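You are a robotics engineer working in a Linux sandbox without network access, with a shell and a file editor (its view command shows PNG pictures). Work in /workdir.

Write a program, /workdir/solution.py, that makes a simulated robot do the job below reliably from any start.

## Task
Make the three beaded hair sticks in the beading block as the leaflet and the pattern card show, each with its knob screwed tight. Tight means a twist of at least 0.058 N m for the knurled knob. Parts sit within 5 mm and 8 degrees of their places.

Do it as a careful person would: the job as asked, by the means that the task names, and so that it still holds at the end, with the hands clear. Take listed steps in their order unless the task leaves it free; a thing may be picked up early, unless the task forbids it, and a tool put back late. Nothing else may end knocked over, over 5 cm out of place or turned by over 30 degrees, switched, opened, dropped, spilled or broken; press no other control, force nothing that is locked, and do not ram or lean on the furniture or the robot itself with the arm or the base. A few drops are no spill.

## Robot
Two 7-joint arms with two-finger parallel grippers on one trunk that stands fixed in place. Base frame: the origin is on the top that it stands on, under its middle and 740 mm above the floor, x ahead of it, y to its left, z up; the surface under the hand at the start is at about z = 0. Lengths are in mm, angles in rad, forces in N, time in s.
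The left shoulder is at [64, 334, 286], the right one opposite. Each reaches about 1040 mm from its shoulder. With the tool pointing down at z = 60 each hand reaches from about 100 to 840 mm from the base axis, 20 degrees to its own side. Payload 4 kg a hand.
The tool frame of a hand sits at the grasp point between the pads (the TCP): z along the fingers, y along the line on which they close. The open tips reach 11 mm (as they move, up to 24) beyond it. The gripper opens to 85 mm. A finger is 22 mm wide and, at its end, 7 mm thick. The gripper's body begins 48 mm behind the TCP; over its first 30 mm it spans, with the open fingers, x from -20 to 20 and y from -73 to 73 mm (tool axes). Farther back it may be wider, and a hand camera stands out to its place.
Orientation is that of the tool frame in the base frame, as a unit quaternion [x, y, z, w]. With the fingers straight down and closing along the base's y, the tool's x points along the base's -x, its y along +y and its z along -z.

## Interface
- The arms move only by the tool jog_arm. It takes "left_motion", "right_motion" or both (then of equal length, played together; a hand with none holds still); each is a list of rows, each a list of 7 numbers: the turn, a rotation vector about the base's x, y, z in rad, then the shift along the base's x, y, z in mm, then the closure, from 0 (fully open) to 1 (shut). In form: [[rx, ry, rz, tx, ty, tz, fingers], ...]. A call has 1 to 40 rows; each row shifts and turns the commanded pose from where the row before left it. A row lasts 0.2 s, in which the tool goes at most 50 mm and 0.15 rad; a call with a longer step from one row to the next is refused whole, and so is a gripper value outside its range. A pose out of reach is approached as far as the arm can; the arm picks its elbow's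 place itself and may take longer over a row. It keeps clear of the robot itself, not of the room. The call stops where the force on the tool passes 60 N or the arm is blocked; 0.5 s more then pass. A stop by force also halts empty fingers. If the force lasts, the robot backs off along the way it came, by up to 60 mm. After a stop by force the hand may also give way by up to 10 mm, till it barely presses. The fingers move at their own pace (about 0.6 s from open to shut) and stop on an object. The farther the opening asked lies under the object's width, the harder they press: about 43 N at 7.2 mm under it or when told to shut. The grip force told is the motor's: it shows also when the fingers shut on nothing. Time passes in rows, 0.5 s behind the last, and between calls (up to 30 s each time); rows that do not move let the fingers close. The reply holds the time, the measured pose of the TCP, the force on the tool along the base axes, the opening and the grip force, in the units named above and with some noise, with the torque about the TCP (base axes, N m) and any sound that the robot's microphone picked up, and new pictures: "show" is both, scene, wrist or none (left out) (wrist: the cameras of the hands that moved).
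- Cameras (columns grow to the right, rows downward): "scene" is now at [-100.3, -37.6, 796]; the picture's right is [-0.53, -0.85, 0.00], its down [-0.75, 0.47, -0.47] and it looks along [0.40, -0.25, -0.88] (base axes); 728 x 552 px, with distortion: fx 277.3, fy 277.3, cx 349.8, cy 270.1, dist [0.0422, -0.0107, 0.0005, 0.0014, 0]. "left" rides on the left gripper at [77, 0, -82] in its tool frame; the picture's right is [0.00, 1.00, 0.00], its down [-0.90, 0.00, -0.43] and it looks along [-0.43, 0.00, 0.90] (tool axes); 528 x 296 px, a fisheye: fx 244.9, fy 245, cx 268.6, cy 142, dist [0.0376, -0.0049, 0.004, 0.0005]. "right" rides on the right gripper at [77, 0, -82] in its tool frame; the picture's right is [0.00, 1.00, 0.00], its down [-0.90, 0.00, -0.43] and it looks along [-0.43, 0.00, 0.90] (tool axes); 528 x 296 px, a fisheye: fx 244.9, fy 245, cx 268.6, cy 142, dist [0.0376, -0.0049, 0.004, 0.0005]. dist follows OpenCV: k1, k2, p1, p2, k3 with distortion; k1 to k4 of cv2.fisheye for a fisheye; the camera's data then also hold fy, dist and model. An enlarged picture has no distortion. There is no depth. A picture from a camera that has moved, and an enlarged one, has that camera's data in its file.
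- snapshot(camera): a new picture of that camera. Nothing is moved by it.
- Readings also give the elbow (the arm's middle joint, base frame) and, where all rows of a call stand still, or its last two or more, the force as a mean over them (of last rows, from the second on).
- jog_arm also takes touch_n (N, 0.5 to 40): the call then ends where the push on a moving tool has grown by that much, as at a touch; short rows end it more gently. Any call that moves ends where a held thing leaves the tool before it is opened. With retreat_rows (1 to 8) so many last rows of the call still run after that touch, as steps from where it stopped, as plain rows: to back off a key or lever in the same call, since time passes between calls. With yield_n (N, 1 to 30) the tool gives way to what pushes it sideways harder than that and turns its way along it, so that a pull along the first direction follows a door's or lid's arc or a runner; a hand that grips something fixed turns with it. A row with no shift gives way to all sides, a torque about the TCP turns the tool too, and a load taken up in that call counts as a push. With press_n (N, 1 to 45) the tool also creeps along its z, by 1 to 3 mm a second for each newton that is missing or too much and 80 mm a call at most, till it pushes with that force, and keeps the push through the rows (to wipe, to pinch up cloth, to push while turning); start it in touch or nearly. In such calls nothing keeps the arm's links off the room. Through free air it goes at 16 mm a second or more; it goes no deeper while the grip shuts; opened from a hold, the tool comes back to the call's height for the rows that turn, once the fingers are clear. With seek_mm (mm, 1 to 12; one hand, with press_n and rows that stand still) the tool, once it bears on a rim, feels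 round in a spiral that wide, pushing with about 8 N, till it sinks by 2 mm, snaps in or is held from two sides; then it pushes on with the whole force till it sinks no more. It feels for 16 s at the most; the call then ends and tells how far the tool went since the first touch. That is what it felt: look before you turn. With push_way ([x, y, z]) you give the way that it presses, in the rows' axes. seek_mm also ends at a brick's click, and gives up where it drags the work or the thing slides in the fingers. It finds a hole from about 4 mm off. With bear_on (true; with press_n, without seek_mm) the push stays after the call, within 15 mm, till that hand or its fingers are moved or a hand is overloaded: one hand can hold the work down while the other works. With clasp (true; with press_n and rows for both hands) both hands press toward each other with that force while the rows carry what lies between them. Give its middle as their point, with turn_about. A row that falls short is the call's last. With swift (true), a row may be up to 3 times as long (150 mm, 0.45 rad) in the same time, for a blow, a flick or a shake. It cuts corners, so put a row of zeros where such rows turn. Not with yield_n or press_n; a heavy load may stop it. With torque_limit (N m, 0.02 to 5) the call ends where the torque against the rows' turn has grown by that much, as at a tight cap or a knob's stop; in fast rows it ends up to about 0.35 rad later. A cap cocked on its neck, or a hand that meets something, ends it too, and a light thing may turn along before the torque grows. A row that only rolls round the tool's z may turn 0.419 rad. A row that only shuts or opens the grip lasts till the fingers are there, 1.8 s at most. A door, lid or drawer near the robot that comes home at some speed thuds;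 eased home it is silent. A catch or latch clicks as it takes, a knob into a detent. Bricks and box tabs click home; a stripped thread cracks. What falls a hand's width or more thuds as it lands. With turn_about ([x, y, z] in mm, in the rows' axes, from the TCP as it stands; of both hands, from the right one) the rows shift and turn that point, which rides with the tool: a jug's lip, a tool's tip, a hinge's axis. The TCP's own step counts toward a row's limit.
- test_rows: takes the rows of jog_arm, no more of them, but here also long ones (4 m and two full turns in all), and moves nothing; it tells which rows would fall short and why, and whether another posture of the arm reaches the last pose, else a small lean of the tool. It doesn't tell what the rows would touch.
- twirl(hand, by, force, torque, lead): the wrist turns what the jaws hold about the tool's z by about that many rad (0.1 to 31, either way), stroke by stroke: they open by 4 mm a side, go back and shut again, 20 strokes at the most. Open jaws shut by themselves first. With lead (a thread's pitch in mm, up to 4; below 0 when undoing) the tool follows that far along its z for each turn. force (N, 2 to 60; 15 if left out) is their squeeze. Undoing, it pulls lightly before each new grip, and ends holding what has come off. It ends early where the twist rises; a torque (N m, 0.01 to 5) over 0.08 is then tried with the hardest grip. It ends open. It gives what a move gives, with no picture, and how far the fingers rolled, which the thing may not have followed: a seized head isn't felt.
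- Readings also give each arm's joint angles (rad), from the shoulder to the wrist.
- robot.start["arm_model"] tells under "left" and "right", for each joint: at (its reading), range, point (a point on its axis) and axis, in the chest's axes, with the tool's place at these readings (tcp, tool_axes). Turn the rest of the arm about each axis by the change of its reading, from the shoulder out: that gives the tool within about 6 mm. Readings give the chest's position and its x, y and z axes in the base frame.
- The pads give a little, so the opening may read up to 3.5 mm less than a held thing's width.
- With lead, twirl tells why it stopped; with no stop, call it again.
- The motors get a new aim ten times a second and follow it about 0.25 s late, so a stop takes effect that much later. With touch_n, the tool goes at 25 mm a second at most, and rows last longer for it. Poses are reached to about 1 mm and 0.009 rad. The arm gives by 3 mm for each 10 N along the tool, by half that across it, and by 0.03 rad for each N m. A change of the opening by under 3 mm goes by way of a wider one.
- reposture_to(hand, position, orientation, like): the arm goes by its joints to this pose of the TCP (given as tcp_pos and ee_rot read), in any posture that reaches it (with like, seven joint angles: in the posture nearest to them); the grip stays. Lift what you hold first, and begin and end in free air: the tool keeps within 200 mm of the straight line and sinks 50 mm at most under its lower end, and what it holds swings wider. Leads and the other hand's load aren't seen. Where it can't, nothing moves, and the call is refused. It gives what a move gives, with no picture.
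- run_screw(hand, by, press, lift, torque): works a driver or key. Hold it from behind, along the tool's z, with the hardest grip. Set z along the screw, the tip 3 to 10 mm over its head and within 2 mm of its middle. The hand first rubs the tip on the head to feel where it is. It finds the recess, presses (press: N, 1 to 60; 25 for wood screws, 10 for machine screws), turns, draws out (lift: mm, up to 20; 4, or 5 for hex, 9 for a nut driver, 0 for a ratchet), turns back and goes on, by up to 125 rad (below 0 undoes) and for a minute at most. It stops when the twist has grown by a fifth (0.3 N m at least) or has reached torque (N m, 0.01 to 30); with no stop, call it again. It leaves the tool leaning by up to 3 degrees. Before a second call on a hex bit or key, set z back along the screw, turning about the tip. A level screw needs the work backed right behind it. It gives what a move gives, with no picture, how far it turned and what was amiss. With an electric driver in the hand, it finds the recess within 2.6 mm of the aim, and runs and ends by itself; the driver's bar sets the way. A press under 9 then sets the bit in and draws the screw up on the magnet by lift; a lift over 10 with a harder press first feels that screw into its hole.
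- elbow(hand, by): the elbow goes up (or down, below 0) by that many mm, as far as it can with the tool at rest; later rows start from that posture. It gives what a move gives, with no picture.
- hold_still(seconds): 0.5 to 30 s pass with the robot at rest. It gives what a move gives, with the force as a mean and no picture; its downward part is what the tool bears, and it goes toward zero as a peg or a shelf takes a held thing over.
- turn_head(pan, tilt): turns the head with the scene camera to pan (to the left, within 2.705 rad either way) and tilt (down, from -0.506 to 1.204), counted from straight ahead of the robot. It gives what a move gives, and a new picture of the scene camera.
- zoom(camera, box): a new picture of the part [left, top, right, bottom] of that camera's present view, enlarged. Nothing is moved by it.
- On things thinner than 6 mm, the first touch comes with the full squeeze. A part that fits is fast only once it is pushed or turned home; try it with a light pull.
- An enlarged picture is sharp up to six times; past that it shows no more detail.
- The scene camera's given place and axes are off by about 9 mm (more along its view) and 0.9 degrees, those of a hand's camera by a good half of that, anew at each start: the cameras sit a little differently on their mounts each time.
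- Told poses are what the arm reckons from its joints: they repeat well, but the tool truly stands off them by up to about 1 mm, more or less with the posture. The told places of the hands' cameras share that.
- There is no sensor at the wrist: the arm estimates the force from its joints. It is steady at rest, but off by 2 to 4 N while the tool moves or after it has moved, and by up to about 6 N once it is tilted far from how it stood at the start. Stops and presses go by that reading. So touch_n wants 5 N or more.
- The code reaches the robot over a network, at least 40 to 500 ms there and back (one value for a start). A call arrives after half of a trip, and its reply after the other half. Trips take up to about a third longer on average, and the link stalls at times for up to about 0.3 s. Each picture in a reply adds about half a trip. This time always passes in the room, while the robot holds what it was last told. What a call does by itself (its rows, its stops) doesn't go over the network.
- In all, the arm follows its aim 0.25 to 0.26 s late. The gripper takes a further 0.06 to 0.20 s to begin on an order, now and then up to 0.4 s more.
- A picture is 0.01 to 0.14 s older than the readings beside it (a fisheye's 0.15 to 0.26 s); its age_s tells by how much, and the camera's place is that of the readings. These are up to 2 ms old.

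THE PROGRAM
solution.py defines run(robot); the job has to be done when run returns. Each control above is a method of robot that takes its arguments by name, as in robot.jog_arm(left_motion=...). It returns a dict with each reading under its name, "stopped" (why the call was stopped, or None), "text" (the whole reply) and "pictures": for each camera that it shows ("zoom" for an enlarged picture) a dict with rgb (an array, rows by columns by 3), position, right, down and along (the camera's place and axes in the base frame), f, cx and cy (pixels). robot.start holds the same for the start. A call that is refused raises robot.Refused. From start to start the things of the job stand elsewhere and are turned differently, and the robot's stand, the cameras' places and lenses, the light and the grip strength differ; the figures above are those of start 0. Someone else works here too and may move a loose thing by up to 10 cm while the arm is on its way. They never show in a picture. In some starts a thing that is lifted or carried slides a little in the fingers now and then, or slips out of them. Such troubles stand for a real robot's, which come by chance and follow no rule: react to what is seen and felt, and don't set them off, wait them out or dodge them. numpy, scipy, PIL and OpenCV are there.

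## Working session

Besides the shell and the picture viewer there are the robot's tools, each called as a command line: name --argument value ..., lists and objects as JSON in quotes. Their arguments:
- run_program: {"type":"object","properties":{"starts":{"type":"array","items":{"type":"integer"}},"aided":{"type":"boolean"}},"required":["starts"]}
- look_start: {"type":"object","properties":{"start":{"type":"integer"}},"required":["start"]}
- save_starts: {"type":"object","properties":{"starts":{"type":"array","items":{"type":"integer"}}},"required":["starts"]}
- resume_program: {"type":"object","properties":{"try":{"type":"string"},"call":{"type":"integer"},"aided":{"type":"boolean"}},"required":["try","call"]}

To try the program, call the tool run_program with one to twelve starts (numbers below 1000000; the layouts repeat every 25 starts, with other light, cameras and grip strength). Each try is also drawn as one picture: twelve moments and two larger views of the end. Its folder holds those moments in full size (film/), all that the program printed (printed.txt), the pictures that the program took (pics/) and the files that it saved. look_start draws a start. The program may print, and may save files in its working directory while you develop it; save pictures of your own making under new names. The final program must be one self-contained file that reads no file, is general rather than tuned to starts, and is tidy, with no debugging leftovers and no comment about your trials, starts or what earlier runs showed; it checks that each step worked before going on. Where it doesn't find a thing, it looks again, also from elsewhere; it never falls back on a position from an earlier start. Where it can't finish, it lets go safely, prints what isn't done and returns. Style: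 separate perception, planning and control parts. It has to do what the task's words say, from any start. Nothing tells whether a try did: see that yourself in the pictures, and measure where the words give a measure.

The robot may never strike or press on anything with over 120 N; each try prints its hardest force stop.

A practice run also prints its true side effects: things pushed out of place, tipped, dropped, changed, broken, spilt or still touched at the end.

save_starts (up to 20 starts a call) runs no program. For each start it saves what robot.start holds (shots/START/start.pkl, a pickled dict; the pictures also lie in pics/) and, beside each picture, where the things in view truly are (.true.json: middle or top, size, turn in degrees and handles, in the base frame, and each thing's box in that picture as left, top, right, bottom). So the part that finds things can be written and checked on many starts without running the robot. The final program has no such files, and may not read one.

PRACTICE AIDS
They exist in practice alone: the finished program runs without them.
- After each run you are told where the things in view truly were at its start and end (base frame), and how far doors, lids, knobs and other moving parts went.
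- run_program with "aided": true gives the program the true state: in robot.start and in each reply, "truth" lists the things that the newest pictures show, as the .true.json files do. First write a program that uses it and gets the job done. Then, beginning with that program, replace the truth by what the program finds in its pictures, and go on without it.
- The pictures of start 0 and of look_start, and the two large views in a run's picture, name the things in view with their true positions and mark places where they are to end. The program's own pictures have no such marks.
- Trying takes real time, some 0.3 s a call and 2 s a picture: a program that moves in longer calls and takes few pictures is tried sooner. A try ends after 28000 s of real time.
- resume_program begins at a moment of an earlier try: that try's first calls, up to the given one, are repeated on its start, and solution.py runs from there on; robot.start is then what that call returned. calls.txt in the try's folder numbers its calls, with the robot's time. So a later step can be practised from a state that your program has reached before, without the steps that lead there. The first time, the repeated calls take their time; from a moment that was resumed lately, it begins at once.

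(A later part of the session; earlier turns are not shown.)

View /workdir/dev/m.png

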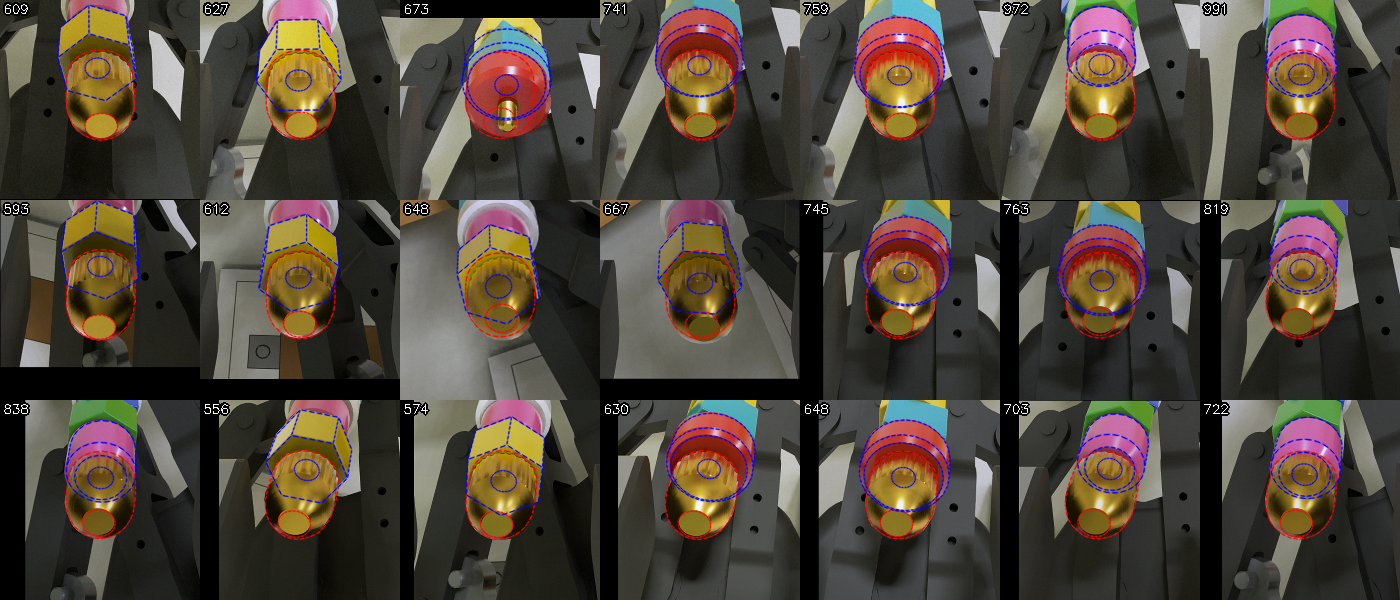

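```bash
cd /workdir; ls; ls dev dev/src; wc -l dev/src/*.py; cat dev/mk.sh
```

```text
dev
pics
runs
shots
solution.py
start0
dev:
base.py
bench0.pkl
bench1.pkl
bench10.pkl
bench11.pkl
bench2.pkl
bench3.pkl
bench4.pkl
bench5.pkl
bench6.pkl
bench7.pkl
bench8.pkl
bench9.pkl
cal12.pkl
cal16.pkl
cal17.pkl
cal6.pkl
cam.py
dist.png
e1.py
e10.py
e11.py
e12.py
e13.py
e14.py
e15.py
e2.py
e3.py
e4.py
e5.py
e6.py
e6b.py
e7.py
e8.py
e9.py
feas_a.txt
feas_b.txt
kin.py
kinlib.py
leaf.png
lib.py
m.png
m1.png
m2.png
mk.sh
mock.py
mock_a.txt
mock_b.txt
mock_l.py
mont.py
o1.txt
pp.py
sol_030.py
src
start0.py
t1.py
t2.py
t3.py
t4.py
t5.py
t6.py
t7.py
t8.py
t9.py
t_b.py
t_c.py
t_cal.py
t_cal2.py
t_col.py
t_feas.py
t_g.py
t_gap.py
t_hand.py
t_held.py
t_hold.py
t_hold2.py
t_k2.py
t_k3.py
t_leaf.py
t_lie.py
t_m.py
t_mount.py
t_rep.py
t_rep2.py
t_s.py
t_sk.py
t_sk2.py
t_st.py
t_sv.py
t_sv2.py
t_tk.py
tmp.py
w_exp.py
w_log.py
w_stop.py
w_survey.py

dev/src:
00_head.py
10_view.py
11_bench.py
12_parts.py
13_model.py
20_planning.py
21_moves.py
30_control.py
40_survey.py
41_job.py
42_build.py
43_run.py
   222 dev/src/00_head.py
   229 dev/src/10_view.py
   265 dev/src/11_bench.py
   251 dev/src/12_parts.py
    86 dev/src/13_model.py
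   256 dev/src/20_planning.py
   232 dev/src/21_moves.py
   263 dev/src/30_control.py
   126 dev/src/40_survey.py
   226 dev/src/41_job.py
   217 dev/src/42_build.py
    57 dev/src/43_run.py
  2430 total
#!/bin/bash
cd /workdir; cat "$@" > solution.py
python - <<'P'
import builtins,symtable
src=open('solution.py').read(); g={}; exec(compile(src,'s','exec'),g)
def walk(t):
    for s in t.get_symbols():
        if s.is_global() and s.is_referenced() and s.get_name() not in g and not hasattr(builtins,s.get_name()) and s.get_name()!='JOB' and t.get_name()!='top': print('undefined',s.get_name(),t.get_name())
    for c in t.get_children(): walk(c)
walk(symtable.symtable(src,'s','exec'))
P
```

```bash
cd /workdir; cat dev/src/00_head.py dev/src/30_control.py
```

```text
"""Make three beaded hair sticks in the beading block.

The left hand stands the sticks in the block and holds each one while its knob is screwed
on; the right hand threads the beads and turns the knobs.  Lengths are in mm, angles in
rad and places in the robot's base frame.  A pose is a 4 x 4 matrix.
"""
import functools
import heapq
import itertools
import math
from dataclasses import dataclass, field

import cv2
import numpy as np
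from scipy.optimize import least_squares, minimize
from scipy.spatial.transform import Rotation


class Trouble(Exception):
    """A step did not work."""


# ======================================================================================
# Geometry
# ======================================================================================

UP = np.array([0.0, 0.0, 1.0])
deg = math.radians
norm = np.linalg.norm
inverse = np.linalg.inv


def unit(vectors):
    return vectors / np.maximum(norm(vectors, axis=-1, keepdims=True), 1e-9)


def wrap(angle, period=2 * math.pi):
    return (angle + period / 2) % period - period / 2


def heading(angle):
    return np.array([math.cos(angle), math.sin(angle), 0.0])


def azimuth(vector):
    return math.atan2(vector[1], vector[0])


def at_height(point, z):
    return np.array([point[0], point[1], z])


def apart(a, b):
    """Distance of two points as seen from above."""
    return math.hypot(a[0] - b[0], a[1] - b[1])


def frame(place, x=(1.0, 0.0, 0.0), z=UP):
    """The pose at `place` with the given z axis, and its x axis nearest to `x`."""
    z = unit(np.asarray(z, float))
    y = unit(np.cross(z, x))
    result = np.eye(4)
    result[:3] = np.column_stack([np.cross(y, z), y, z, place])
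    return result


def moved(pose, shift=(0.0, 0.0, 0.0), turn=(0.0, 0.0, 0.0)):
    """`pose`, shifted and turned about its own origin; both are given in the outer axes."""
    result = pose.copy()
    result[:3, :3] = Rotation.from_rotvec(turn).as_matrix() @ pose[:3, :3]
    result[:3, 3] += shift
    return result


def step_between(start, end):
    """The shift and the turn that take one pose to another."""
    turn = Rotation.from_matrix(end[:3, :3] @ start[:3, :3].T).as_rotvec()
    return end[:3, 3] - start[:3, 3], turn


def carry(pose, points):
    """Points of a pose's own frame in the outer frame."""
    return np.asarray(points, float) @ pose[:3, :3].T + pose[:3, 3]


def tool_pose(place, facing, lean=0.0):
    """Fingers down, camera towards the azimuth `facing`; `lean` swings the fingers that way."""
    side = heading(facing)
    return frame(place, side * math.cos(lean) + UP * math.sin(lean),
                 side * math.sin(lean) - UP * math.cos(lean))


def between(start, end, shift_step, turn_step):
    """Even steps on the straight way from one pose to another, without the first."""
    shift, turn = step_between(start, end)
    count = max(1, math.ceil(norm(shift) / shift_step), math.ceil(norm(turn) / turn_step))
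    return [moved(start, shift * k / count, turn * k / count) for k in range(1, count + 1)]


def backed(pose, distance):
    """A tool pose drawn back along its fingers."""
    return moved(pose, -distance * pose[:3, 2])


def tilt_of(pose):
    return math.acos(min(1.0, max(-1.0, pose[2, 2])))


class Box:
    """A box about a pose, grown all round by `pad`.  With thin sides it is a rod."""

    def __init__(self, pose, half, pad=0.0):
        self.pose, self.half, self.pad = pose, np.asarray(half, float), pad
        extent = np.abs(pose[:3, :3]) @ self.half + pad
        self.low, self.high = pose[:3, 3] - extent, pose[:3, 3] + extent

    @classmethod
    def spanning(cls, pose, low, high, pad=0.0):
        low, high = np.asarray(low, float), np.asarray(high, float)
        return cls(pose @ frame((low + high) / 2), np.abs(high - low) / 2, pad)

    @classmethod
    def rod(cls, start, end, radius):
        axis = np.subtract(end, start)
        across = np.eye(3)[np.argmin(np.abs(axis))]
        return cls(frame(np.add(start, end) / 2, across, axis), (0, 0, norm(axis) / 2), radius)

    def distance(self, points):
        out = np.abs((points - self.pose[:3, 3]) @ self.pose[:3, :3]) - self.half
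        return norm(np.maximum(out, 0), axis=-1) + np.minimum(out.max(axis=-1), 0) - self.pad

    def balls(self, spacing):
        """Rows of x, y, z and radius that fill the box."""
        ticks = [np.linspace(-h, h, math.ceil(2 * h / spacing) + 1) for h in self.half]
        centres = carry(self.pose, list(itertools.product(*ticks)))
        return np.column_stack([centres, np.full(len(centres), self.pad)])


# ======================================================================================
# The kit
# ======================================================================================

class Shape:
    """A turned or faceted body about its z axis, kept as short pieces of its edges.

    `profile` lists (radius, height) from the bottom up.  Each piece has a middle, a span
    and the normals of the two faces that meet in it; a smooth piece shows only where it
    is on the outline.
    """
    ROUND = 24

    def __init__(self, profile, sides=ROUND, bore=0.0):
        self.sides, self.height = sides, profile[-1][1] - profile[0][1]
        self.radius = max(radius for radius, _ in profile)
        self.is_round = sides == self.ROUND
        self.width = 2 * self.radius * (1 if self.is_round else math.cos(math.pi / sides))
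        self.pitch = 2 * math.pi / sides
        self.has_top = not bore
        rings = [self._ring(radius, z, sides) for radius, z in profile]
        bands = [unit(np.cross(np.roll(low, -1, 0) - low, high - low))
                 for low, high in zip(rings, rings[1:])]
        faces = [np.tile(-UP, (sides, 1)), *bands, np.tile(UP, (sides, 1))]
        edges = [(ring, np.roll(ring, -1, 0), below, above, False)
                 for ring, below, above in zip(rings, faces, faces[1:])]
        edges += [(low, high, np.roll(band, 1, 0), band, self.is_round)
                  for low, high, band in zip(rings, rings[1:], bands)]
        for way in (-1, 1) if bore else ():
            rim = self._ring(bore / 2, way * self.height / 2, self.ROUND)
            face = np.tile(way * UP, (self.ROUND, 1))
            edges.append((rim, np.roll(rim, -1, 0), face, face, False))
        pieces = []
        for start, end, one, other, smooth in edges:
            count = math.ceil(norm(end[0] - start[0]) / 2)
            span = (end - start) / count
            smooth = smooth | (np.sum(one * other, axis=1) > 0.9) & (one is not other)
            pieces += [(start + (k + 0.5) * span, span, one, other, smooth) for k in range(count)]
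        self.middles, self.spans, self.one, self.other, self.smooth = (
            np.concatenate(column) for column in zip(*pieces))

    @staticmethod
    def _ring(radius, z, sides):
        angles = (np.arange(sides) + 0.5) * 2 * math.pi / sides
        return np.column_stack([radius * np.cos(angles), radius * np.sin(angles), np.full(sides, z)])

    def edges(self, pose, eye):
        """Middles, spans and weights of the pieces that show from `eye`."""
        sight = (eye - pose[:3, 3]) @ pose[:3, :3] - self.middles
        one, other = (np.einsum("ij,ij->i", sight, normals) > 0 for normals in (self.one, self.other))
        outline = one != other
        shown = outline | (one & ~self.smooth)
        return (carry(pose, self.middles[shown]), self.spans[shown] @ pose[:3, :3].T,
                np.where(outline[shown], 1.0, 0.8))


def chamfered(radius, height, chamfer):
    half = height / 2
    return [(radius - chamfer, -half), (radius, chamfer - half),
            (radius, half - chamfer), (radius - chamfer, half)]


CUBE = Shape([(9.9, -7), (9.9, 7)], sides=4, bore=5.4)
HEXAGON = Shape([(9, -6), (9, 6)], sides=6, bore=5.4)
BARREL = Shape(chamfered(7.5, 14, 2), bore=5.4)
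DISC = Shape(chamfered(9.55, 9, 1.2), bore=5.0)
KNOB = Shape([(7, -7.5), (7, -1.5), (6.7, 2), (6, 4.2), (4.8, 6), (3.1, 7.5)])
KIT = {"red": DISC, "white": DISC, "pink": BARREL, "purple": BARREL, "blue": CUBE,
       "teal": CUBE, "green": HEXAGON, "yellow": HEXAGON, "brass": KNOB}
BEADS_PER_STICK = 4

# A stick, measured along its axis from the middle of its collar.
POINT, COLLAR, TIP = -106.0, 6.0, 62.0
PIN_END = [(1.95, TIP - 1), (1.05, TIP)]
STICK = Shape([(1.2, POINT - 0.5), (3.7, POINT + 15.5), (3.7, -4.5), (5.9, -4.5), (5.9, COLLAR),
               (1.95, COLLAR), *PIN_END])
THREAD_PITCH, THREAD_RUN = 0.7, 4.2
TIGHT = 0.058

BLOCK_SIZE = np.array([220.0, 44.0, 50.0])
HOLE_SPACING, HOLE_WIDTH, HOLE_DEPTH = 75.0, 8.0, 45.0
HOLES = np.array([(k * HOLE_SPACING, 0, BLOCK_SIZE[2]) for k in (-1, 0, 1)])
MAT_SIZE, MAT_HEIGHT, PEG_SPACING = np.array([250.0, 150.0]), 8.0, 50.0
BOARD_WIDTHS, BOARD_LENGTH = (420, 260), 312


# ======================================================================================
# Control
# ======================================================================================

class Blocked(Trouble):
    """The robot will not go a planned way."""


class Hand:
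    """One arm with its gripper and its camera."""
    WIDEST = 85.0

    def __init__(self, robot, side):
        self.robot, self.side = robot, side
        self.arm = Arm(robot.start, side)
        self.closure = 0.0
        self.load = None
        self.strain = np.zeros(3)
        self._read(robot.start)
        self.aim = self.pose
        self.seat = np.eye(4)
        self.lens = robot.start["pictures"][side]

    def _read(self, reply):
        self.pose = np.eye(4)
        self.pose[:3, :3] = Rotation.from_quat(reply[f"{self.side}_ee_rot"]).as_matrix()
        self.pose[:3, 3] = reply[f"{self.side}_tcp_pos"]
        self.joints = np.array(reply[f"{self.side}_joint angles"])
        self.opening = reply[f"{self.side}_opening"]
        self.force, self.squeeze = np.array(reply[f"{self.side}_ft_force"]), reply[f"{self.side}_grasp_force"]
        self.settled = False
        return reply["stopped"]

    def solids(self):
        """The arm as it stands, for the other one to keep clear of."""
        solids = [self.arm.column(), *self.arm.links(self.joints), *hand_boxes(self.pose, self.opening)]
        if self.load is not None:
            solids.append(Box(self.pose @ self.load.pose, self.load.half, self.load.pad))
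        return solids

    # ---- Moving ----

    def rows_to(self, goals, step, turn=0.14):
        poses = [self.aim]
        for goal in goals:
            poses += between(poses[-1], goal, step, turn)
        return [[*turn, *shift, self.closure] for shift, turn in map(step_between, poses, poses[1:])]

    def jog(self, rows, **options):
        """Play rows, and give the reason if they were stopped."""
        rows = np.array(rows, float)
        stopped = self._read(self.robot.jog_arm(**{f"{self.side}_motion": rows.tolist()}, **options))
        self.closure, passed = rows[-1, 6], [self.aim]
        for row in rows:
            passed.append(moved(passed[-1], row[3:6], row[:3]))
        self.aim = passed[-1]
        shift, turn = step_between(self.aim, self.pose)
        if stopped or norm(shift) > 2.5 or norm(turn) > 0.03:
            self.aim = self.pose
        return stopped

    def glide(self, *goals, step=45.0):
        """Straight through free air."""
        rows = self.rows_to(goals, step)
        for first in range(0, len(rows), 40):
            if stopped := self.jog(rows[first:first + 40]):
                raise Trouble(f"the {self.side} hand was stopped: {stopped}")
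        if norm(self.pose[:3, 3] - goals[-1][:3, 3]) > 5:
            raise Blocked(f"the {self.side} hand fell short")

    def line_up(self, goal):
        """Straight to a pose, and once more by what is still missing."""
        self.glide(goal, goal, goal, step=12)
        missing = goal[:3, 3] - self.pose[:3, 3]
        if norm(missing[:2]) > 0.45:
            self.glide(moved(self.aim, 0.7 * at_height(missing, 0)))

    def feel_to(self, goal, step, force):
        """Straight on until the tool touches something; give how much of the way is left."""
        start = self.aim
        way = goal[:3, 3] - start[:3, 3]
        stopped = self.jog(self.rows_to([goal], max(step, norm(way) / 39)), touch_n=force)
        left = (goal[:3, 3] - self.pose[:3, 3]) @ unit(way)
        if stopped and "row's line" in stopped:
            self.aim = moved(goal, -left * unit(way))
        self.check_load()
        return left

    def bear(self, force):
        """Press what is held to the side, in small steps, until it resists with that much more force."""
        aim, way, still = self.aim, self.aim[:3, 1], [0, 0, 0, 0, 0, 0, self.closure]
        self.wait()
        before = self.force
        while (before - self.force) @ way < force and norm(self.strain) < 20:
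            self.strain = self.strain + 1.5 * way
            if self.jog([[0, 0, 0, *(1.5 * way), self.closure], still, still]):
                self.strain = np.zeros(3)
                raise Trouble(f"the {self.side} hand was stopped")
        self.aim = aim

    def ease(self):
        """Take back all that `bear` has pressed."""
        aim, back, self.strain = self.aim, -self.strain, np.zeros(3)
        if back.any() and not self.jog([[0, 0, 0, *(back / 6), self.closure]] * 6):
            self.aim = aim

    def can_go(self, way):
        rows = np.array(self.rows_to(way, 1000, 3)).tolist()
        return "short" not in self.robot.test_rows(**{f"{self.side}_motion": rows})["text"]

    def swing(self, joints, goal=None, splits=3):
        """By the joints to a posture.  With a load the robot may refuse a long swing, and take it in halves."""
        goal = self.arm.place(joints)[2][0] if goal is None else goal
        try:
            stopped = self._read(self.robot.reposture_to(
                hand=self.side, position=goal[:3, 3].tolist(), like=joints.tolist(),
                orientation=Rotation.from_matrix(goal[:3, :3]).as_quat().tolist()))
        except self.robot.Refused as refusal:
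            if self.load is None or not splits:
                raise Blocked(f"the {self.side} arm finds no way: {refusal}") from refusal
            self.swing((self.joints + joints) / 2, splits=splits - 1)
            self.swing(joints, goal, splits - 1)
            return
        self.aim = self.pose if stopped else goal
        if stopped:
            raise Trouble(f"the {self.side} hand was stopped: {stopped}")

    # ---- Gripping ----

    def closure_for(self, opening):
        return 1 - min(opening, self.WIDEST) / self.WIDEST

    def open_to(self, opening):
        if abs(self.closure_for(opening) - self.closure) * self.WIDEST > 0.5:
            self.jog([[0, 0, 0, 0, 0, 0, self.closure_for(opening)]])
        self.load = None

    def grip(self, least, most):
        """Shut the fingers, and tell whether they stopped on something of that width."""
        self.jog([[0, 0, 0, 0, 0, 0, 1]])
        return least - 3.5 < self.opening < most + 1.5

    def check_load(self):
        if self.load is not None and self.opening < 3:
            self.load = None
            raise Trouble(f"something slipped out of the {self.side} hand")

    def twirl(self, **arguments):
        """Turn what is between the fingers stroke by stroke, and give the reason if that ended early."""
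        stopped = self._read(self.robot.twirl(hand=self.side, **arguments))
        self.aim, self.closure = self.pose, self.closure_for(self.opening)
        return stopped

    def wait(self):
        self._read(self.robot.hold_still(seconds=0.5))
        self.settled = True

    # ---- Looking ----

    def _picture(self, control, name, **arguments):
        if not self.settled:
            self.wait()
        return View(control(camera=self.side, **arguments)["pictures"][name], self.seat)

    def look(self):
        return self._picture(self.robot.snapshot, self.side)

    def enlarge(self, centre, side):
        size = np.array(self.lens["rgb"].shape[1::-1])
        side = int(np.clip(side, size[0] / 6, size[1]))
        corner = np.clip(np.subtract(centre, side / 2), 0, size - side).astype(int)
        return self._picture(self.robot.zoom, "zoom", box=[*corner.tolist(), *(corner + side).tolist()])

    def close_up(self, points, margin):
        """An enlarged view of the points, with a margin in mm around them.

        Its place is reckoned from the tool's, so that what it shows is true relative to the fingers.
        """
        camera = Camera(self.lens, self.seat, self.pose @ CAMERA_MOUNT)
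        points = np.atleast_2d(points)
        pixels, spare = camera.project(points), margin * np.array([[camera.scale(point)] for point in points])
        low, high = (pixels - spare).min(0), (pixels + spare).max(0)
        view = self.enlarge((low + high) / 2, max(high - low))
        view.told = moved(view.told, (self.pose - view.told @ inverse(CAMERA_MOUNT))[:3, 3])
        return view

    def scan(self):
        """The wide view, and its upper middle enlarged in two halves."""
        height, width = self.lens["rgb"].shape[:2]
        return [self.look(), *(self.enlarge((width * part, 0), 0.64 * height) for part in (0.34, 0.66))]


class Station:
    """The robot at its bench: it takes either hand along planned ways, clear of all that is known."""

    def __init__(self, robot):
        self.robot = robot
        self.left, self.right = Hand(robot, "left"), Hand(robot, "right")
        self.bench = None
        self.shunned = []

    def planner(self, hand, but=None):
        """A planner for which all is in the way but one thing."""
        bench, other = self.bench, self.left if hand is self.right else self.right
        behind = carry(inverse(bench.block), self.left.arm.shoulder)[1] + 120
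        walls = [Box.spanning(bench.block, (-1500, behind, 0), (1500, 1500, 2000)),
                 Box.spanning(bench.block, (bench.SPAN[0][1] + 10, -1500, 0), (1500, 1500, 2000))]
        solids = [*bench.obstacles(but), *HEAD_STAND, *walls, hand.arm.column(), *other.solids()]
        floors = [bench.table()]
        if bench.mat:
            is_beside = isinstance(but, Part) and bench.mat.inside(but.place) < -but.shape.radius - 1
            (solids if is_beside else floors).append(bench.mat.box)
        return Planner(hand.arm, hand.joints, solids, floors)

    def shun(self, plan):
        """Keep from trying the like of a plan that has just failed."""
        self.shunned.append(plan.way[-1])

    def is_shunned(self, plan):
        steps = (step_between(pose, plan.way[-1]) for pose in self.shunned)
        return any(norm(shift) < 25 and norm(turn) < 0.3 for shift, turn in steps)

    def reach(self, hand, plans, stage=0, but=None):
        """Take a hand to that stage of the first plan which the robot accepts, and give the plan."""
        for plan in itertools.islice(itertools.filterfalse(self.is_shunned, plans), 8):
            try:
                self._enter(hand, plan, stage, but)
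                return plan
            except Blocked:
                hand.check_load()
        raise Blocked(f"the {hand.side} hand has no way to where it is needed")

    def _enter(self, hand, plan, stage, but):
        opening = hand.opening if hand.load else max(hand.opening, plan.opening)
        first = stage
        if not self.planner(hand, but).is_straight_on(hand.aim, plan.way[stage], plan.joints[stage], opening, hand.load):
            route = self.planner(hand).route(plan.joints[0], hand.opening, hand.load)
            if route is None:
                raise Blocked("no route")
            for joints in route[:-1]:
                hand.swing(joints)
            hand.swing(route[-1], plan.way[0])
            first = 1
        if plan.way[first:] and not hand.can_go(plan.way[first:]):
            raise Blocked("out of reach")
        if hand.load is None:
            hand.open_to(plan.opening)
        if first <= stage:
            hand.glide(*plan.way[first:stage + 1])
        hand.check_load()

    def go_to(self, hand, *stations, opening=Hand.WIDEST):
        """Take a hand to one of some stations, each given as for Bench.pose; tell whether it got there."""
        poses = [self.bench.pose(*station) for station in stations]
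        if any(np.allclose(pose, hand.aim, atol=0.01) for pose in poses):
            return True
        try:
            self.reach(hand, plans_to(self.planner(hand), poses, opening))
        except Blocked:
            return False
        return True
```

```bash
cd /workdir; cat dev/src/41_job.py
```

```text
def persist(station, step, tries):
    """Do a step, and again in other ways for as long as it runs into trouble."""
    station.shunned.clear()
    for attempt in range(1, tries + 1):
        try:
            return step()
        except Trouble as trouble:
            if attempt == tries:
                raise
            print(f"trying again: {trouble}")
            for hand in (station.left, station.right):
                if hand.load is not None:
                    hand.wait()
                    hand.load = hand.load if hand.opening > 3 else None
    return None


def pick_up(station, hand, plan, widths, load):
    """From the near stage of a plan: go in, grip, and come out again.  Gives the thing's pose in the tool."""
    hover, near, grip = plan.way
    try:
        short = hand.feel_to(grip, 5, 8)
        if short > 2.5:
            short = hand.feel_to(grip, 2, 6)
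        if short > 2.5:
            station.shun(plan)
            raise Trouble("something is in the way of the fingers")
        if not hand.grip(*widths):
            hand.open_to(plan.opening)
            raise Trouble("the fingers did not shut on what they went for")
        off = carry(inverse(hand.pose), grip[:3, 3]) * (1, 0, 1)
        hand.load = load
        return moved(plan.held, off)
    finally:
        hand.glide(near, hover, step=30)


class Sticks:
    """The left hand's work: it takes a stick by the collar and stands it in a hole."""

    def __init__(self, station, survey):
        self.station, self.survey, self.hand = station, survey, station.left
        self.held = self.taken_from = None

    def stand(self, stack):
        if self.hand.load is None:
            self.take(stack)
        self.insert(stack)

    def choose(self):
        """The middle stick first, which makes room for the hand; then the one by the right arm."""
        bench = self.station.bench
        if not bench.sticks:
            self.survey.rest(self.hand)
            self.survey.search()
            self.survey.rest(self.station.right)
        if not bench.sticks:
            raise Trouble("no stick is to be seen")
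        row = sorted(bench.sticks, key=lambda stick: apart(stick.pose[:3, 3], self.station.right.arm.shoulder))
        return row[1 if len(row) > 2 else 0]

    def take(self, stack):
        station, hand, stick = self.station, self.hand, self.choose()
        inserting = station.planner(hand, stick)

        @functools.lru_cache(maxsize=None)
        def standing_cost(lean):
            held = frame((-5, 0, 16), (0, 1, 0), (math.cos(lean), 0, math.sin(lean)))
            return next((plan.cost for plan in standing_plans(inserting, stack.hole, held)), None)

        def plans(rise=0.0):
            return stick_grasp_plans(station.planner(hand, stick), moved(stick.pose, rise * UP), standing_cost)

        views = []
        for stage, rise in enumerate((max(20 - stick.pose[2, 3], 0), 0)):
            station.reach(hand, plans(rise), stage, stick)
            views.append(hand.close_up(carry(stick.pose, [(0, 0, POINT * (1 - 0.6 * stage)), (0, 0, TIP)]), 15))
            if (pose := measure_stick(stick, views)) is None:
                station.bench.sticks.remove(stick)
                raise Trouble("the stick is not where it was")
            stick.pose, stick.seen_from = pose, views[-1].eye
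        plan = station.reach(hand, plans(), 1, stick)
        try:
            self.held = pick_up(station, hand, plan, (2 * COLLAR, 2 * COLLAR), stick_box(plan.held))
        finally:
            if hand.load is not None:
                station.bench.sticks.remove(stick)
                self.taken_from = stick.pose

    def insert(self, stack):
        station, hand = self.station, self.hand
        self.survey.rest(station.right)
        for nudge in [(0, 0, 0), (0, 0, 0), (3, 0, 0), (-3, 0, 0), (0, 3, 0), (0, -3, 0)]:
            station.reach(hand, standing_plans(station.planner(hand), stack.hole, self.held), 1)
            self.measure()
            plan = station.reach(hand, standing_plans(station.planner(hand), stack.hole + nudge, self.held), 1)
            _, above, seated, *away = plan.way
            try:
                left = hand.feel_to(moved(seated, 10 * UP), 3.5, 10) + 10
                if left < HOLE_DEPTH - 15:
                    left = hand.feel_to(seated, 1.5, 10)
                if left < 7:
                    hand.open_to(plan.opening)
                    stack.standing = True
                    hand.glide(*away, step=25)
                    return
            finally:
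                if not stack.standing:
                    hand.glide(above, step=20)
        raise Trouble("the stick does not go into its hole")

    def measure(self):
        """Find how the stick sits in the fingers, from the hand's own camera and from the side."""
        hand = self.hand
        own = hand.look()
        ends = carry(hand.pose @ self.held, [(0, 0, POINT), (0, 0, TIP)])
        fit = measure_held_stick(self.held, hand.pose, [own, self.station.right.close_up(ends, 25)])
        if fit.quality > 0.25:
            self.held, hand.load = fit.pose, stick_box(fit.pose)

    def put_back(self):
        grip = moved(self.taken_from @ inverse(self.held), UP)
        plan = self.station.planner(self.hand, None).plan(approach(grip)[:2], STICK_OPENING)
        self.station.reach(self.hand, filter(None, [plan]), 1)
        self.hand.feel_to(grip, 3, 8)
        self.hand.open_to(STICK_OPENING)
        self.hand.glide(plan.way[0])


class Picker:
    """A hand's work on the table: it takes a bead or a knob, or stands it on a free spot."""

    def __init__(self, station, survey, hand):
        self.station, self.survey, self.hand = station, survey, hand
        self.colour = self.held = None

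    @property
    def shape(self):
        return KIT[self.colour]

    def examine(self, part, plan, views):
        """Add a close view of a part, and bring its pose up to date."""
        bench, wanted = self.station.bench, part.colour
        views.append(self.hand.close_up(part.place, 25))
        found = measure_part(part, views, bench.mat)
        if found is None:
            bench.parts.remove(part)
            self.hand.glide(plan.way[0])
            self.survey.note_parts_around([self.hand.look(), self.hand.close_up(part.place, 125)], part.place, 140)
            if any(apart(other.place, part.place) < 8 for other in bench.parts):
                self.station.shun(plan)
            raise Trouble(f"the {wanted} part is not where it was")
        part.colour, part.fit = found
        part.place = part.fit.place
        self.survey.note_parts_around(views[-1:], part.place, 60)
        if part.colour != wanted:
            raise Trouble(f"the part is {part.colour}, not {wanted}")

    def take(self, part):
        """Pick a part up, and tell whether it stood upright and is held square."""
        station, hand, views = self.station, self.hand, []
        plan = station.reach(hand, look_plans(station.planner(hand, part), part.place, 28.0), 0, part)
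        for _ in range(2):
            self.examine(part, plan, views)
            plan = station.reach(hand, grasp_plans(station.planner(hand, part), part.fit), 1, part)
        shape, centre = part.shape, plan.held[:3, 3]
        load = Box.rod(centre - UP, centre + UP, shape.radius)
        try:
            self.held = pick_up(station, hand, plan, (min(shape.width, plan.opening - 12), plan.opening - 7), load)
            self.colour = part.colour
        finally:
            if hand.load is not None:
                station.bench.parts.remove(part)
        return is_upright(part.fit.pose) and plan.way[-1][2, 2] < -0.995 and is_square(shape, self.held)

    def put_down(self):
        station, hand = self.station, self.hand
        if hand.load is None:
            return
        planner = station.planner(hand)
        spots = free_spots(station.bench, planner, station.right.arm, hand.pose[:3, 3])
        lean = math.atan2(hand.pose[2, 0], -hand.pose[2, 2])
        plan = station.reach(hand, laying_plans(planner, spots, self.shape, self.held, lean, hand.opening + 12), 1)
        try:
            hand.feel_to(plan.way[2], 2, 6)
            hand.open_to(plan.opening)
            station.bench.parts.append(Part(self.colour, carry(hand.pose, self.held[:3, 3]), votes=100))
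        finally:
            hand.glide(plan.way[0], step=25)


class Supply:
    """Gets a bead or a knob into the right hand so that it stands upright in the fingers.

    A part that lies, leans or can be taken only at a slant is first stood on a free spot;
    the left hand does that for one which the right hand cannot get at.
    """

    def __init__(self, station, survey):
        self.station, self.survey = station, survey
        self.picker, self.helper = Picker(station, survey, station.right), Picker(station, survey, station.left)

    def fetch(self, colour):
        for _ in range(5):
            self.helper.put_down()
            self.survey.rest(self.helper.hand)
            self.picker.put_down()
            try:
                if self.picker.take(self.choose(colour)):
                    return
            except Blocked:
                self.picker.put_down()
                self.survey.rest(self.picker.hand)
                self.helper.take(self.choose(colour))
        raise Trouble(f"a {colour} part will not stand upright")

    def choose(self, colour):
        bench = self.station.bench
        if all(part.colour != colour for part in bench.parts):
            self.survey.search()
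        same = [part for part in bench.parts if alike(part.colour, colour) and (part.colour == colour or not part.fit)]
        if not same:
            raise Trouble(f"no {colour} part is to be seen")
        return max(same, key=lambda part: (part.colour == colour, part.votes))
```

```bash
cd /workdir; cat dev/src/42_build.py dev/src/43_run.py
```

```text
class Threading:
    """The right hand's work on a stick: it brings a bead or a knob down the pin."""
    NUDGES = [(0, 0), (0, 0), (1.1, 0), (-1.1, 0), (0, 0), (0, 1.1), (0, -1.1)]

    def __init__(self, station, survey, supply):
        self.station, self.survey, self.supply = station, survey, supply
        self.picker, self.hand = supply.picker, station.right

    def come_over(self, stack, stage):
        shape, station = self.picker.shape, self.station
        plans = threading_plans(station.planner(self.hand, stack), station.bench, stack, shape,
                                self.picker.held, shape.width + 8)
        return station.reach(self.hand, plans, stage, stack)

    def sight(self, stack, facing):
        """Bring the held part's pose up to date, and give the pin's tip, both from one picture."""
        hand, picker, shape = self.hand, self.picker, self.picker.shape
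        for rise in (CLEARANCE, CLEARANCE + 10):
            hand.glide(over_pin(shape, picker.held, facing, stack.tip - 4 * heading(facing), rise))
            view = hand.close_up([stack.tip, carry(hand.pose, picker.held[:3, 3])], 12)
            fit = measure_held(shape, picker.held, hand.pose, view)
            if fit.quality > 0.3:
                picker.held = fit.pose
            if abs(picker.held[2, 2]) < math.cos(0.3):
                raise Trouble(f"the {picker.colour} part sits askew in the fingers")
            if (tip := measure_tip(view, stack.hole, stack.bare)) is not None:
                return tip
        raise Trouble("the pin's tip is not to be seen")

    def put_on(self, stack, plan, enough):
        """Get the held part onto the pin: `enough` mm lower than where it would rest on the tip.

        Such a rest on the tip shows how high the part really sits in the fingers.
        """
        hand, picker, shape = self.hand, self.picker, self.picker.shape
        facing, has_touched = azimuth(plan.way[1][:3, 0]), False

        def sunk(pose):
            return stack.tip[2] + shape.height / 2 - carry(pose, picker.held[:3, 3])[2]

        depth = sunk(plan.way[2])
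        try:
            for nudge in self.NUDGES:
                tip = self.sight(stack, facing) + carry(frame((0, 0, 0), heading(facing)), (*nudge, 0))
                hand.line_up(over_pin(shape, picker.held, facing, tip, 5))
                bottom = moved(hand.aim, -(depth + 5) * UP)
                hand.feel_to(bottom, 1.0 if shape is KNOB else 2.2, 6)
                if sunk(hand.pose) > enough:
                    if shape is not KNOB and depth - sunk(hand.pose) > 8:
                        hand.feel_to(bottom, 2.2, 8)
                    return
                if sunk(hand.pose) < 0 or not has_touched:
                    picker.held = moved(picker.held, sunk(hand.pose) * hand.pose[2, :3])
                has_touched = True
                hand.glide(moved(hand.aim, 12 * UP))
            raise Trouble(f"the {picker.colour} part does not go onto the pin")
        except Trouble:
            self.station.shun(plan)
            self.rise(plan)
            raise

    def rise(self, plan, stage=0):
        self.hand.glide(moved(self.hand.aim, (plan.way[stage][2, 3] - self.hand.aim[2, 3]) * UP), step=25)

    def add_bead(self, stack):
        colour = stack.wanted[stack.beads]
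        self.supply.fetch(colour)
        plan = self.come_over(stack, 0)
        self.put_on(stack, plan, enough=6)
        self.hand.open_to(plan.opening)
        stack.beads += 1
        self.rise(plan)
        if not self.is_on_top(stack, colour) and self.is_left_over(colour):
            stack.beads -= 1
            raise Trouble(f"the {colour} bead is not on its stick")

    def is_on_top(self, stack, colour):
        shape = KIT[colour]
        floor = stack.seat - shape.height
        view = self.hand.close_up(at_height(stack.hole, floor + shape.height / 2), 20)
        return is_shown(locate(shape, upright_poses(shape, stack.hole, floor), [view], 8), colour, view)

    def is_left_over(self, colour):
        """Whether the table holds more beads of a colour than it did without this one."""
        def count():
            return sum(part.colour == colour and part.is_sure for part in self.station.bench.parts)

        before = count()
        self.survey.search()
        return count() > before


class Screwing:
    """Both hands' work: the left holds the stick, which would spin in its hole, and the right turns the knob."""
    ROLL, ROWS, STROKES = 0.41, 12, 8
    STROKE_END = -ROLL * ROWS / 2
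    TWIST = 1.3 * TIGHT
    # The twist in N m that the stick withstands for each newton of the grip, and of a push against its hole.
    GRIP_HOLD, HOLE_HOLD = 0.003, 0.002
    WIDE, LOOSE, LIGHT = KNOB.width + 22, KNOB.width + 5, KNOB.width - 2.4

    def __init__(self, station, survey, threading):
        self.station, self.survey, self.threading = station, survey, threading
        self.picker, self.turner, self.holder = threading.picker, station.right, station.left

    def add_knob(self, stack):
        station = self.station
        if not stack.capped and (self.turner.load is None or self.picker.shape is not KNOB):
            self.threading.supply.fetch("brass")
        self.survey.rest(self.turner)
        behind = azimuth(station.bench.block[:3, 1]) + deg(15)
        hold = station.reach(self.holder, holding_plans(station.planner(self.holder, stack), stack, behind), 1, stack)
        try:
            if self.holder.feel_to(hold.way[2], 5, 10) > 5:
                station.shun(hold)
                raise Trouble("something is in the way of the left hand")
            self.screw_on(stack, hold)
        finally:
            self.holder.ease()
            self.holder.open_to(hold.opening)
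            self.survey.rest(self.turner)
            self.holder.glide(hold.way[1], hold.way[0], step=25)

    def screw_on(self, stack, hold):
        plan = self.threading.come_over(stack, 0)
        try:
            if stack.capped:
                self.hold(hold)
            else:
                self.start(stack, plan, hold)
            self.brace(1.25 * self.TWIST - self.GRIP_HOLD * self.holder.squeeze)
            self.run_down(stack)
            self.tighten(stack)
            gap = self.find_knob(stack)[2] - stack.seat
        finally:
            if stack.capped:
                self.turner.open_to(plan.opening)
            self.threading.rise(plan)
        stack.tight = gap < THREAD_RUN / 2
        if not stack.tight:
            raise Trouble("the knob is not down on its beads")

    def hold(self, plan):
        if not self.holder.grip(7, 7):
            self.station.shun(plan)
            raise Trouble("the left hand has no hold of the stick")

    def brace(self, missing):
        """Where the grip holds too little twist, let the friction in the hole make up what is missing."""
        if missing > 0:
            self.turner.open_to(self.WIDE)
            self.holder.bear(min(missing / self.HOLE_HOLD, 20))

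    def start(self, stack, plan, hold):
        """Put the knob on while the stick can still give way; then right the stick, hold it and turn once."""
        hand = self.turner
        self.threading.put_on(stack, plan, enough=1.8)
        hand.glide(moved(hand.aim, at_height(stack.hole - carry(hand.pose, self.picker.held[:3, 3]), 0)), step=1.5)
        self.hold(hold)
        stack.capped = True
        axis = frame(carry(hand.aim, self.picker.held[:3, 3]))
        hand.glide(*(moved(axis, -self.lead(turn) * UP, -turn * UP) @ inverse(axis) @ hand.aim
                     for turn in np.arange(0.13, max(hand.joints[6] - self.STROKE_END, 1), 0.13)))

    @staticmethod
    def lead(turn):
        return turn / (2 * math.pi) * THREAD_PITCH

    def find_knob(self, stack):
        """The middle of the knob's underside, seen from two sides; the wrist is left at a stroke's end."""
        hand, views = self.turner, []
        hand.open_to(self.WIDE)
        for angle in (self.STROKE_END + 1.6, self.STROKE_END):
            turn = angle - hand.joints[6]
            count = math.ceil(abs(turn) / self.ROLL + 1e-6)
            hand.jog([[*(-turn / count * hand.aim[:3, 2]), 0, 0, 0, hand.closure]] * count)
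            views.append(hand.close_up(stack.tip, 18))
        guesses = [(frame(at_height(stack.hole, stack.seat + KNOB.height / 2 + gap)), LEVEL + sliding(UP))
                   for gap in np.linspace(0, THREAD_RUN, 4)]
        fit = locate(KNOB, guesses, views, 10)
        if not is_shown(fit, "brass", views[-1]):
            stack.capped = False
            raise Trouble("the knob is not on its stick")
        return fit.place - KNOB.height / 2 * UP

    def centre_on_knob(self, stack):
        """Bring the open fingers round the knob, with their tips above the beads."""
        hand = self.turner
        place = at_height(self.find_knob(stack), stack.seat + finger_reach(KNOB.width) + 4.5)
        hand.line_up(tool_pose(place, azimuth(hand.aim[:3, 0])))

    def run_down(self, stack):
        """Spin the knob down its thread with a grip so light that it slips once the knob is seated."""
        hand = self.turner
        self.centre_on_knob(stack)
        loose, light, lead = hand.closure_for(self.LOOSE), hand.closure_for(self.LIGHT), self.lead(self.ROLL)
        stroke = ([[0, 0, self.ROLL, 0, 0, lead, loose]] * self.ROWS + [[0, 0, 0, 0, 0, 0, light]]
                  + [[0, 0, -self.ROLL, 0, 0, -lead, light]] * self.ROWS + [[0, 0, 0, 0, 0, 0, loose]])
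        for _ in range(self.STROKES):
            if stopped := hand.jog(stroke):
                raise Trouble(f"the right hand was stopped: {stopped}")

    def withstands(self, by):
        """Turn the knob on with a firm grip, and tell whether it held out against the whole twist."""
        return "twist" in (self.turner.twirl(by=by, force=60, torque=self.TWIST, lead=THREAD_PITCH) or "")

    def tighten(self, stack):
        """Turn until the twist is reached, and try it once more.  If the stick turns along, brace it harder."""
        for missing in (0, 0, 0.016, 0.012):
            if missing:
                self.brace(missing)
                self.centre_on_knob(stack)
            if self.withstands(3.5) and self.withstands(1):
                return
        raise Trouble("the knob does not get tight")


class Job:
    """The leaflet's steps in their order: the sticks, the beads layer by layer, then the knobs."""

    def __init__(self, robot):
        self.station = station = Station(robot)
        self.survey = Survey(station)
        self.sticks, self.supply = Sticks(station, self.survey), Supply(station, self.survey)
        self.threading = Threading(station, self.survey, self.supply)
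        self.screwing = Screwing(station, self.survey, self.threading)

    @property
    def stacks(self):
        return self.station.bench.stacks if self.station.bench else []

    def build(self):
        station = self.station
        persist(station, self.survey.run, 2)
        for stack in sorted(self.stacks, key=lambda stack: -apart(stack.hole, station.left.arm.shoulder)):
            persist(station, functools.partial(self.sticks.stand, stack), 6)
        for _ in range(BEADS_PER_STICK):
            for stack in self.stacks:
                persist(station, functools.partial(self.threading.add_bead, stack), 8)
        for stack in self.stacks:
            persist(station, functools.partial(self.screwing.add_knob, stack), 8)

    def clear_away(self):
        """Lay down what the hands still hold, and take them away from the work."""
        station = self.station
        has_sticks = all(stack.standing for stack in self.stacks)
        for hand, lay_down in ((station.left, self.supply.helper.put_down if has_sticks else self.sticks.put_back),
                               (station.right, self.supply.picker.put_down)):
            try:
                if hand.load is not None:
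                    persist(station, lay_down, 2)
                if station.bench:
                    self.survey.rest(hand)
            except (Trouble, station.robot.Refused) as trouble:
                print(f"the {hand.side} hand stays where it is: {trouble}")

    def report(self):
        if not self.stacks:
            print("not done: none of the sticks is begun")
        for number, stack in enumerate(self.stacks, 1):
            undone = stack.undone()
            print(f"stick {number} is not done: {', '.join(undone)}" if undone else f"stick {number} is done")


def run(robot):
    job = Job(robot)
    try:
        job.build()
    except (Trouble, robot.Refused) as trouble:
        print(f"giving up: {trouble}")
    job.clear_away()
    job.report()
```

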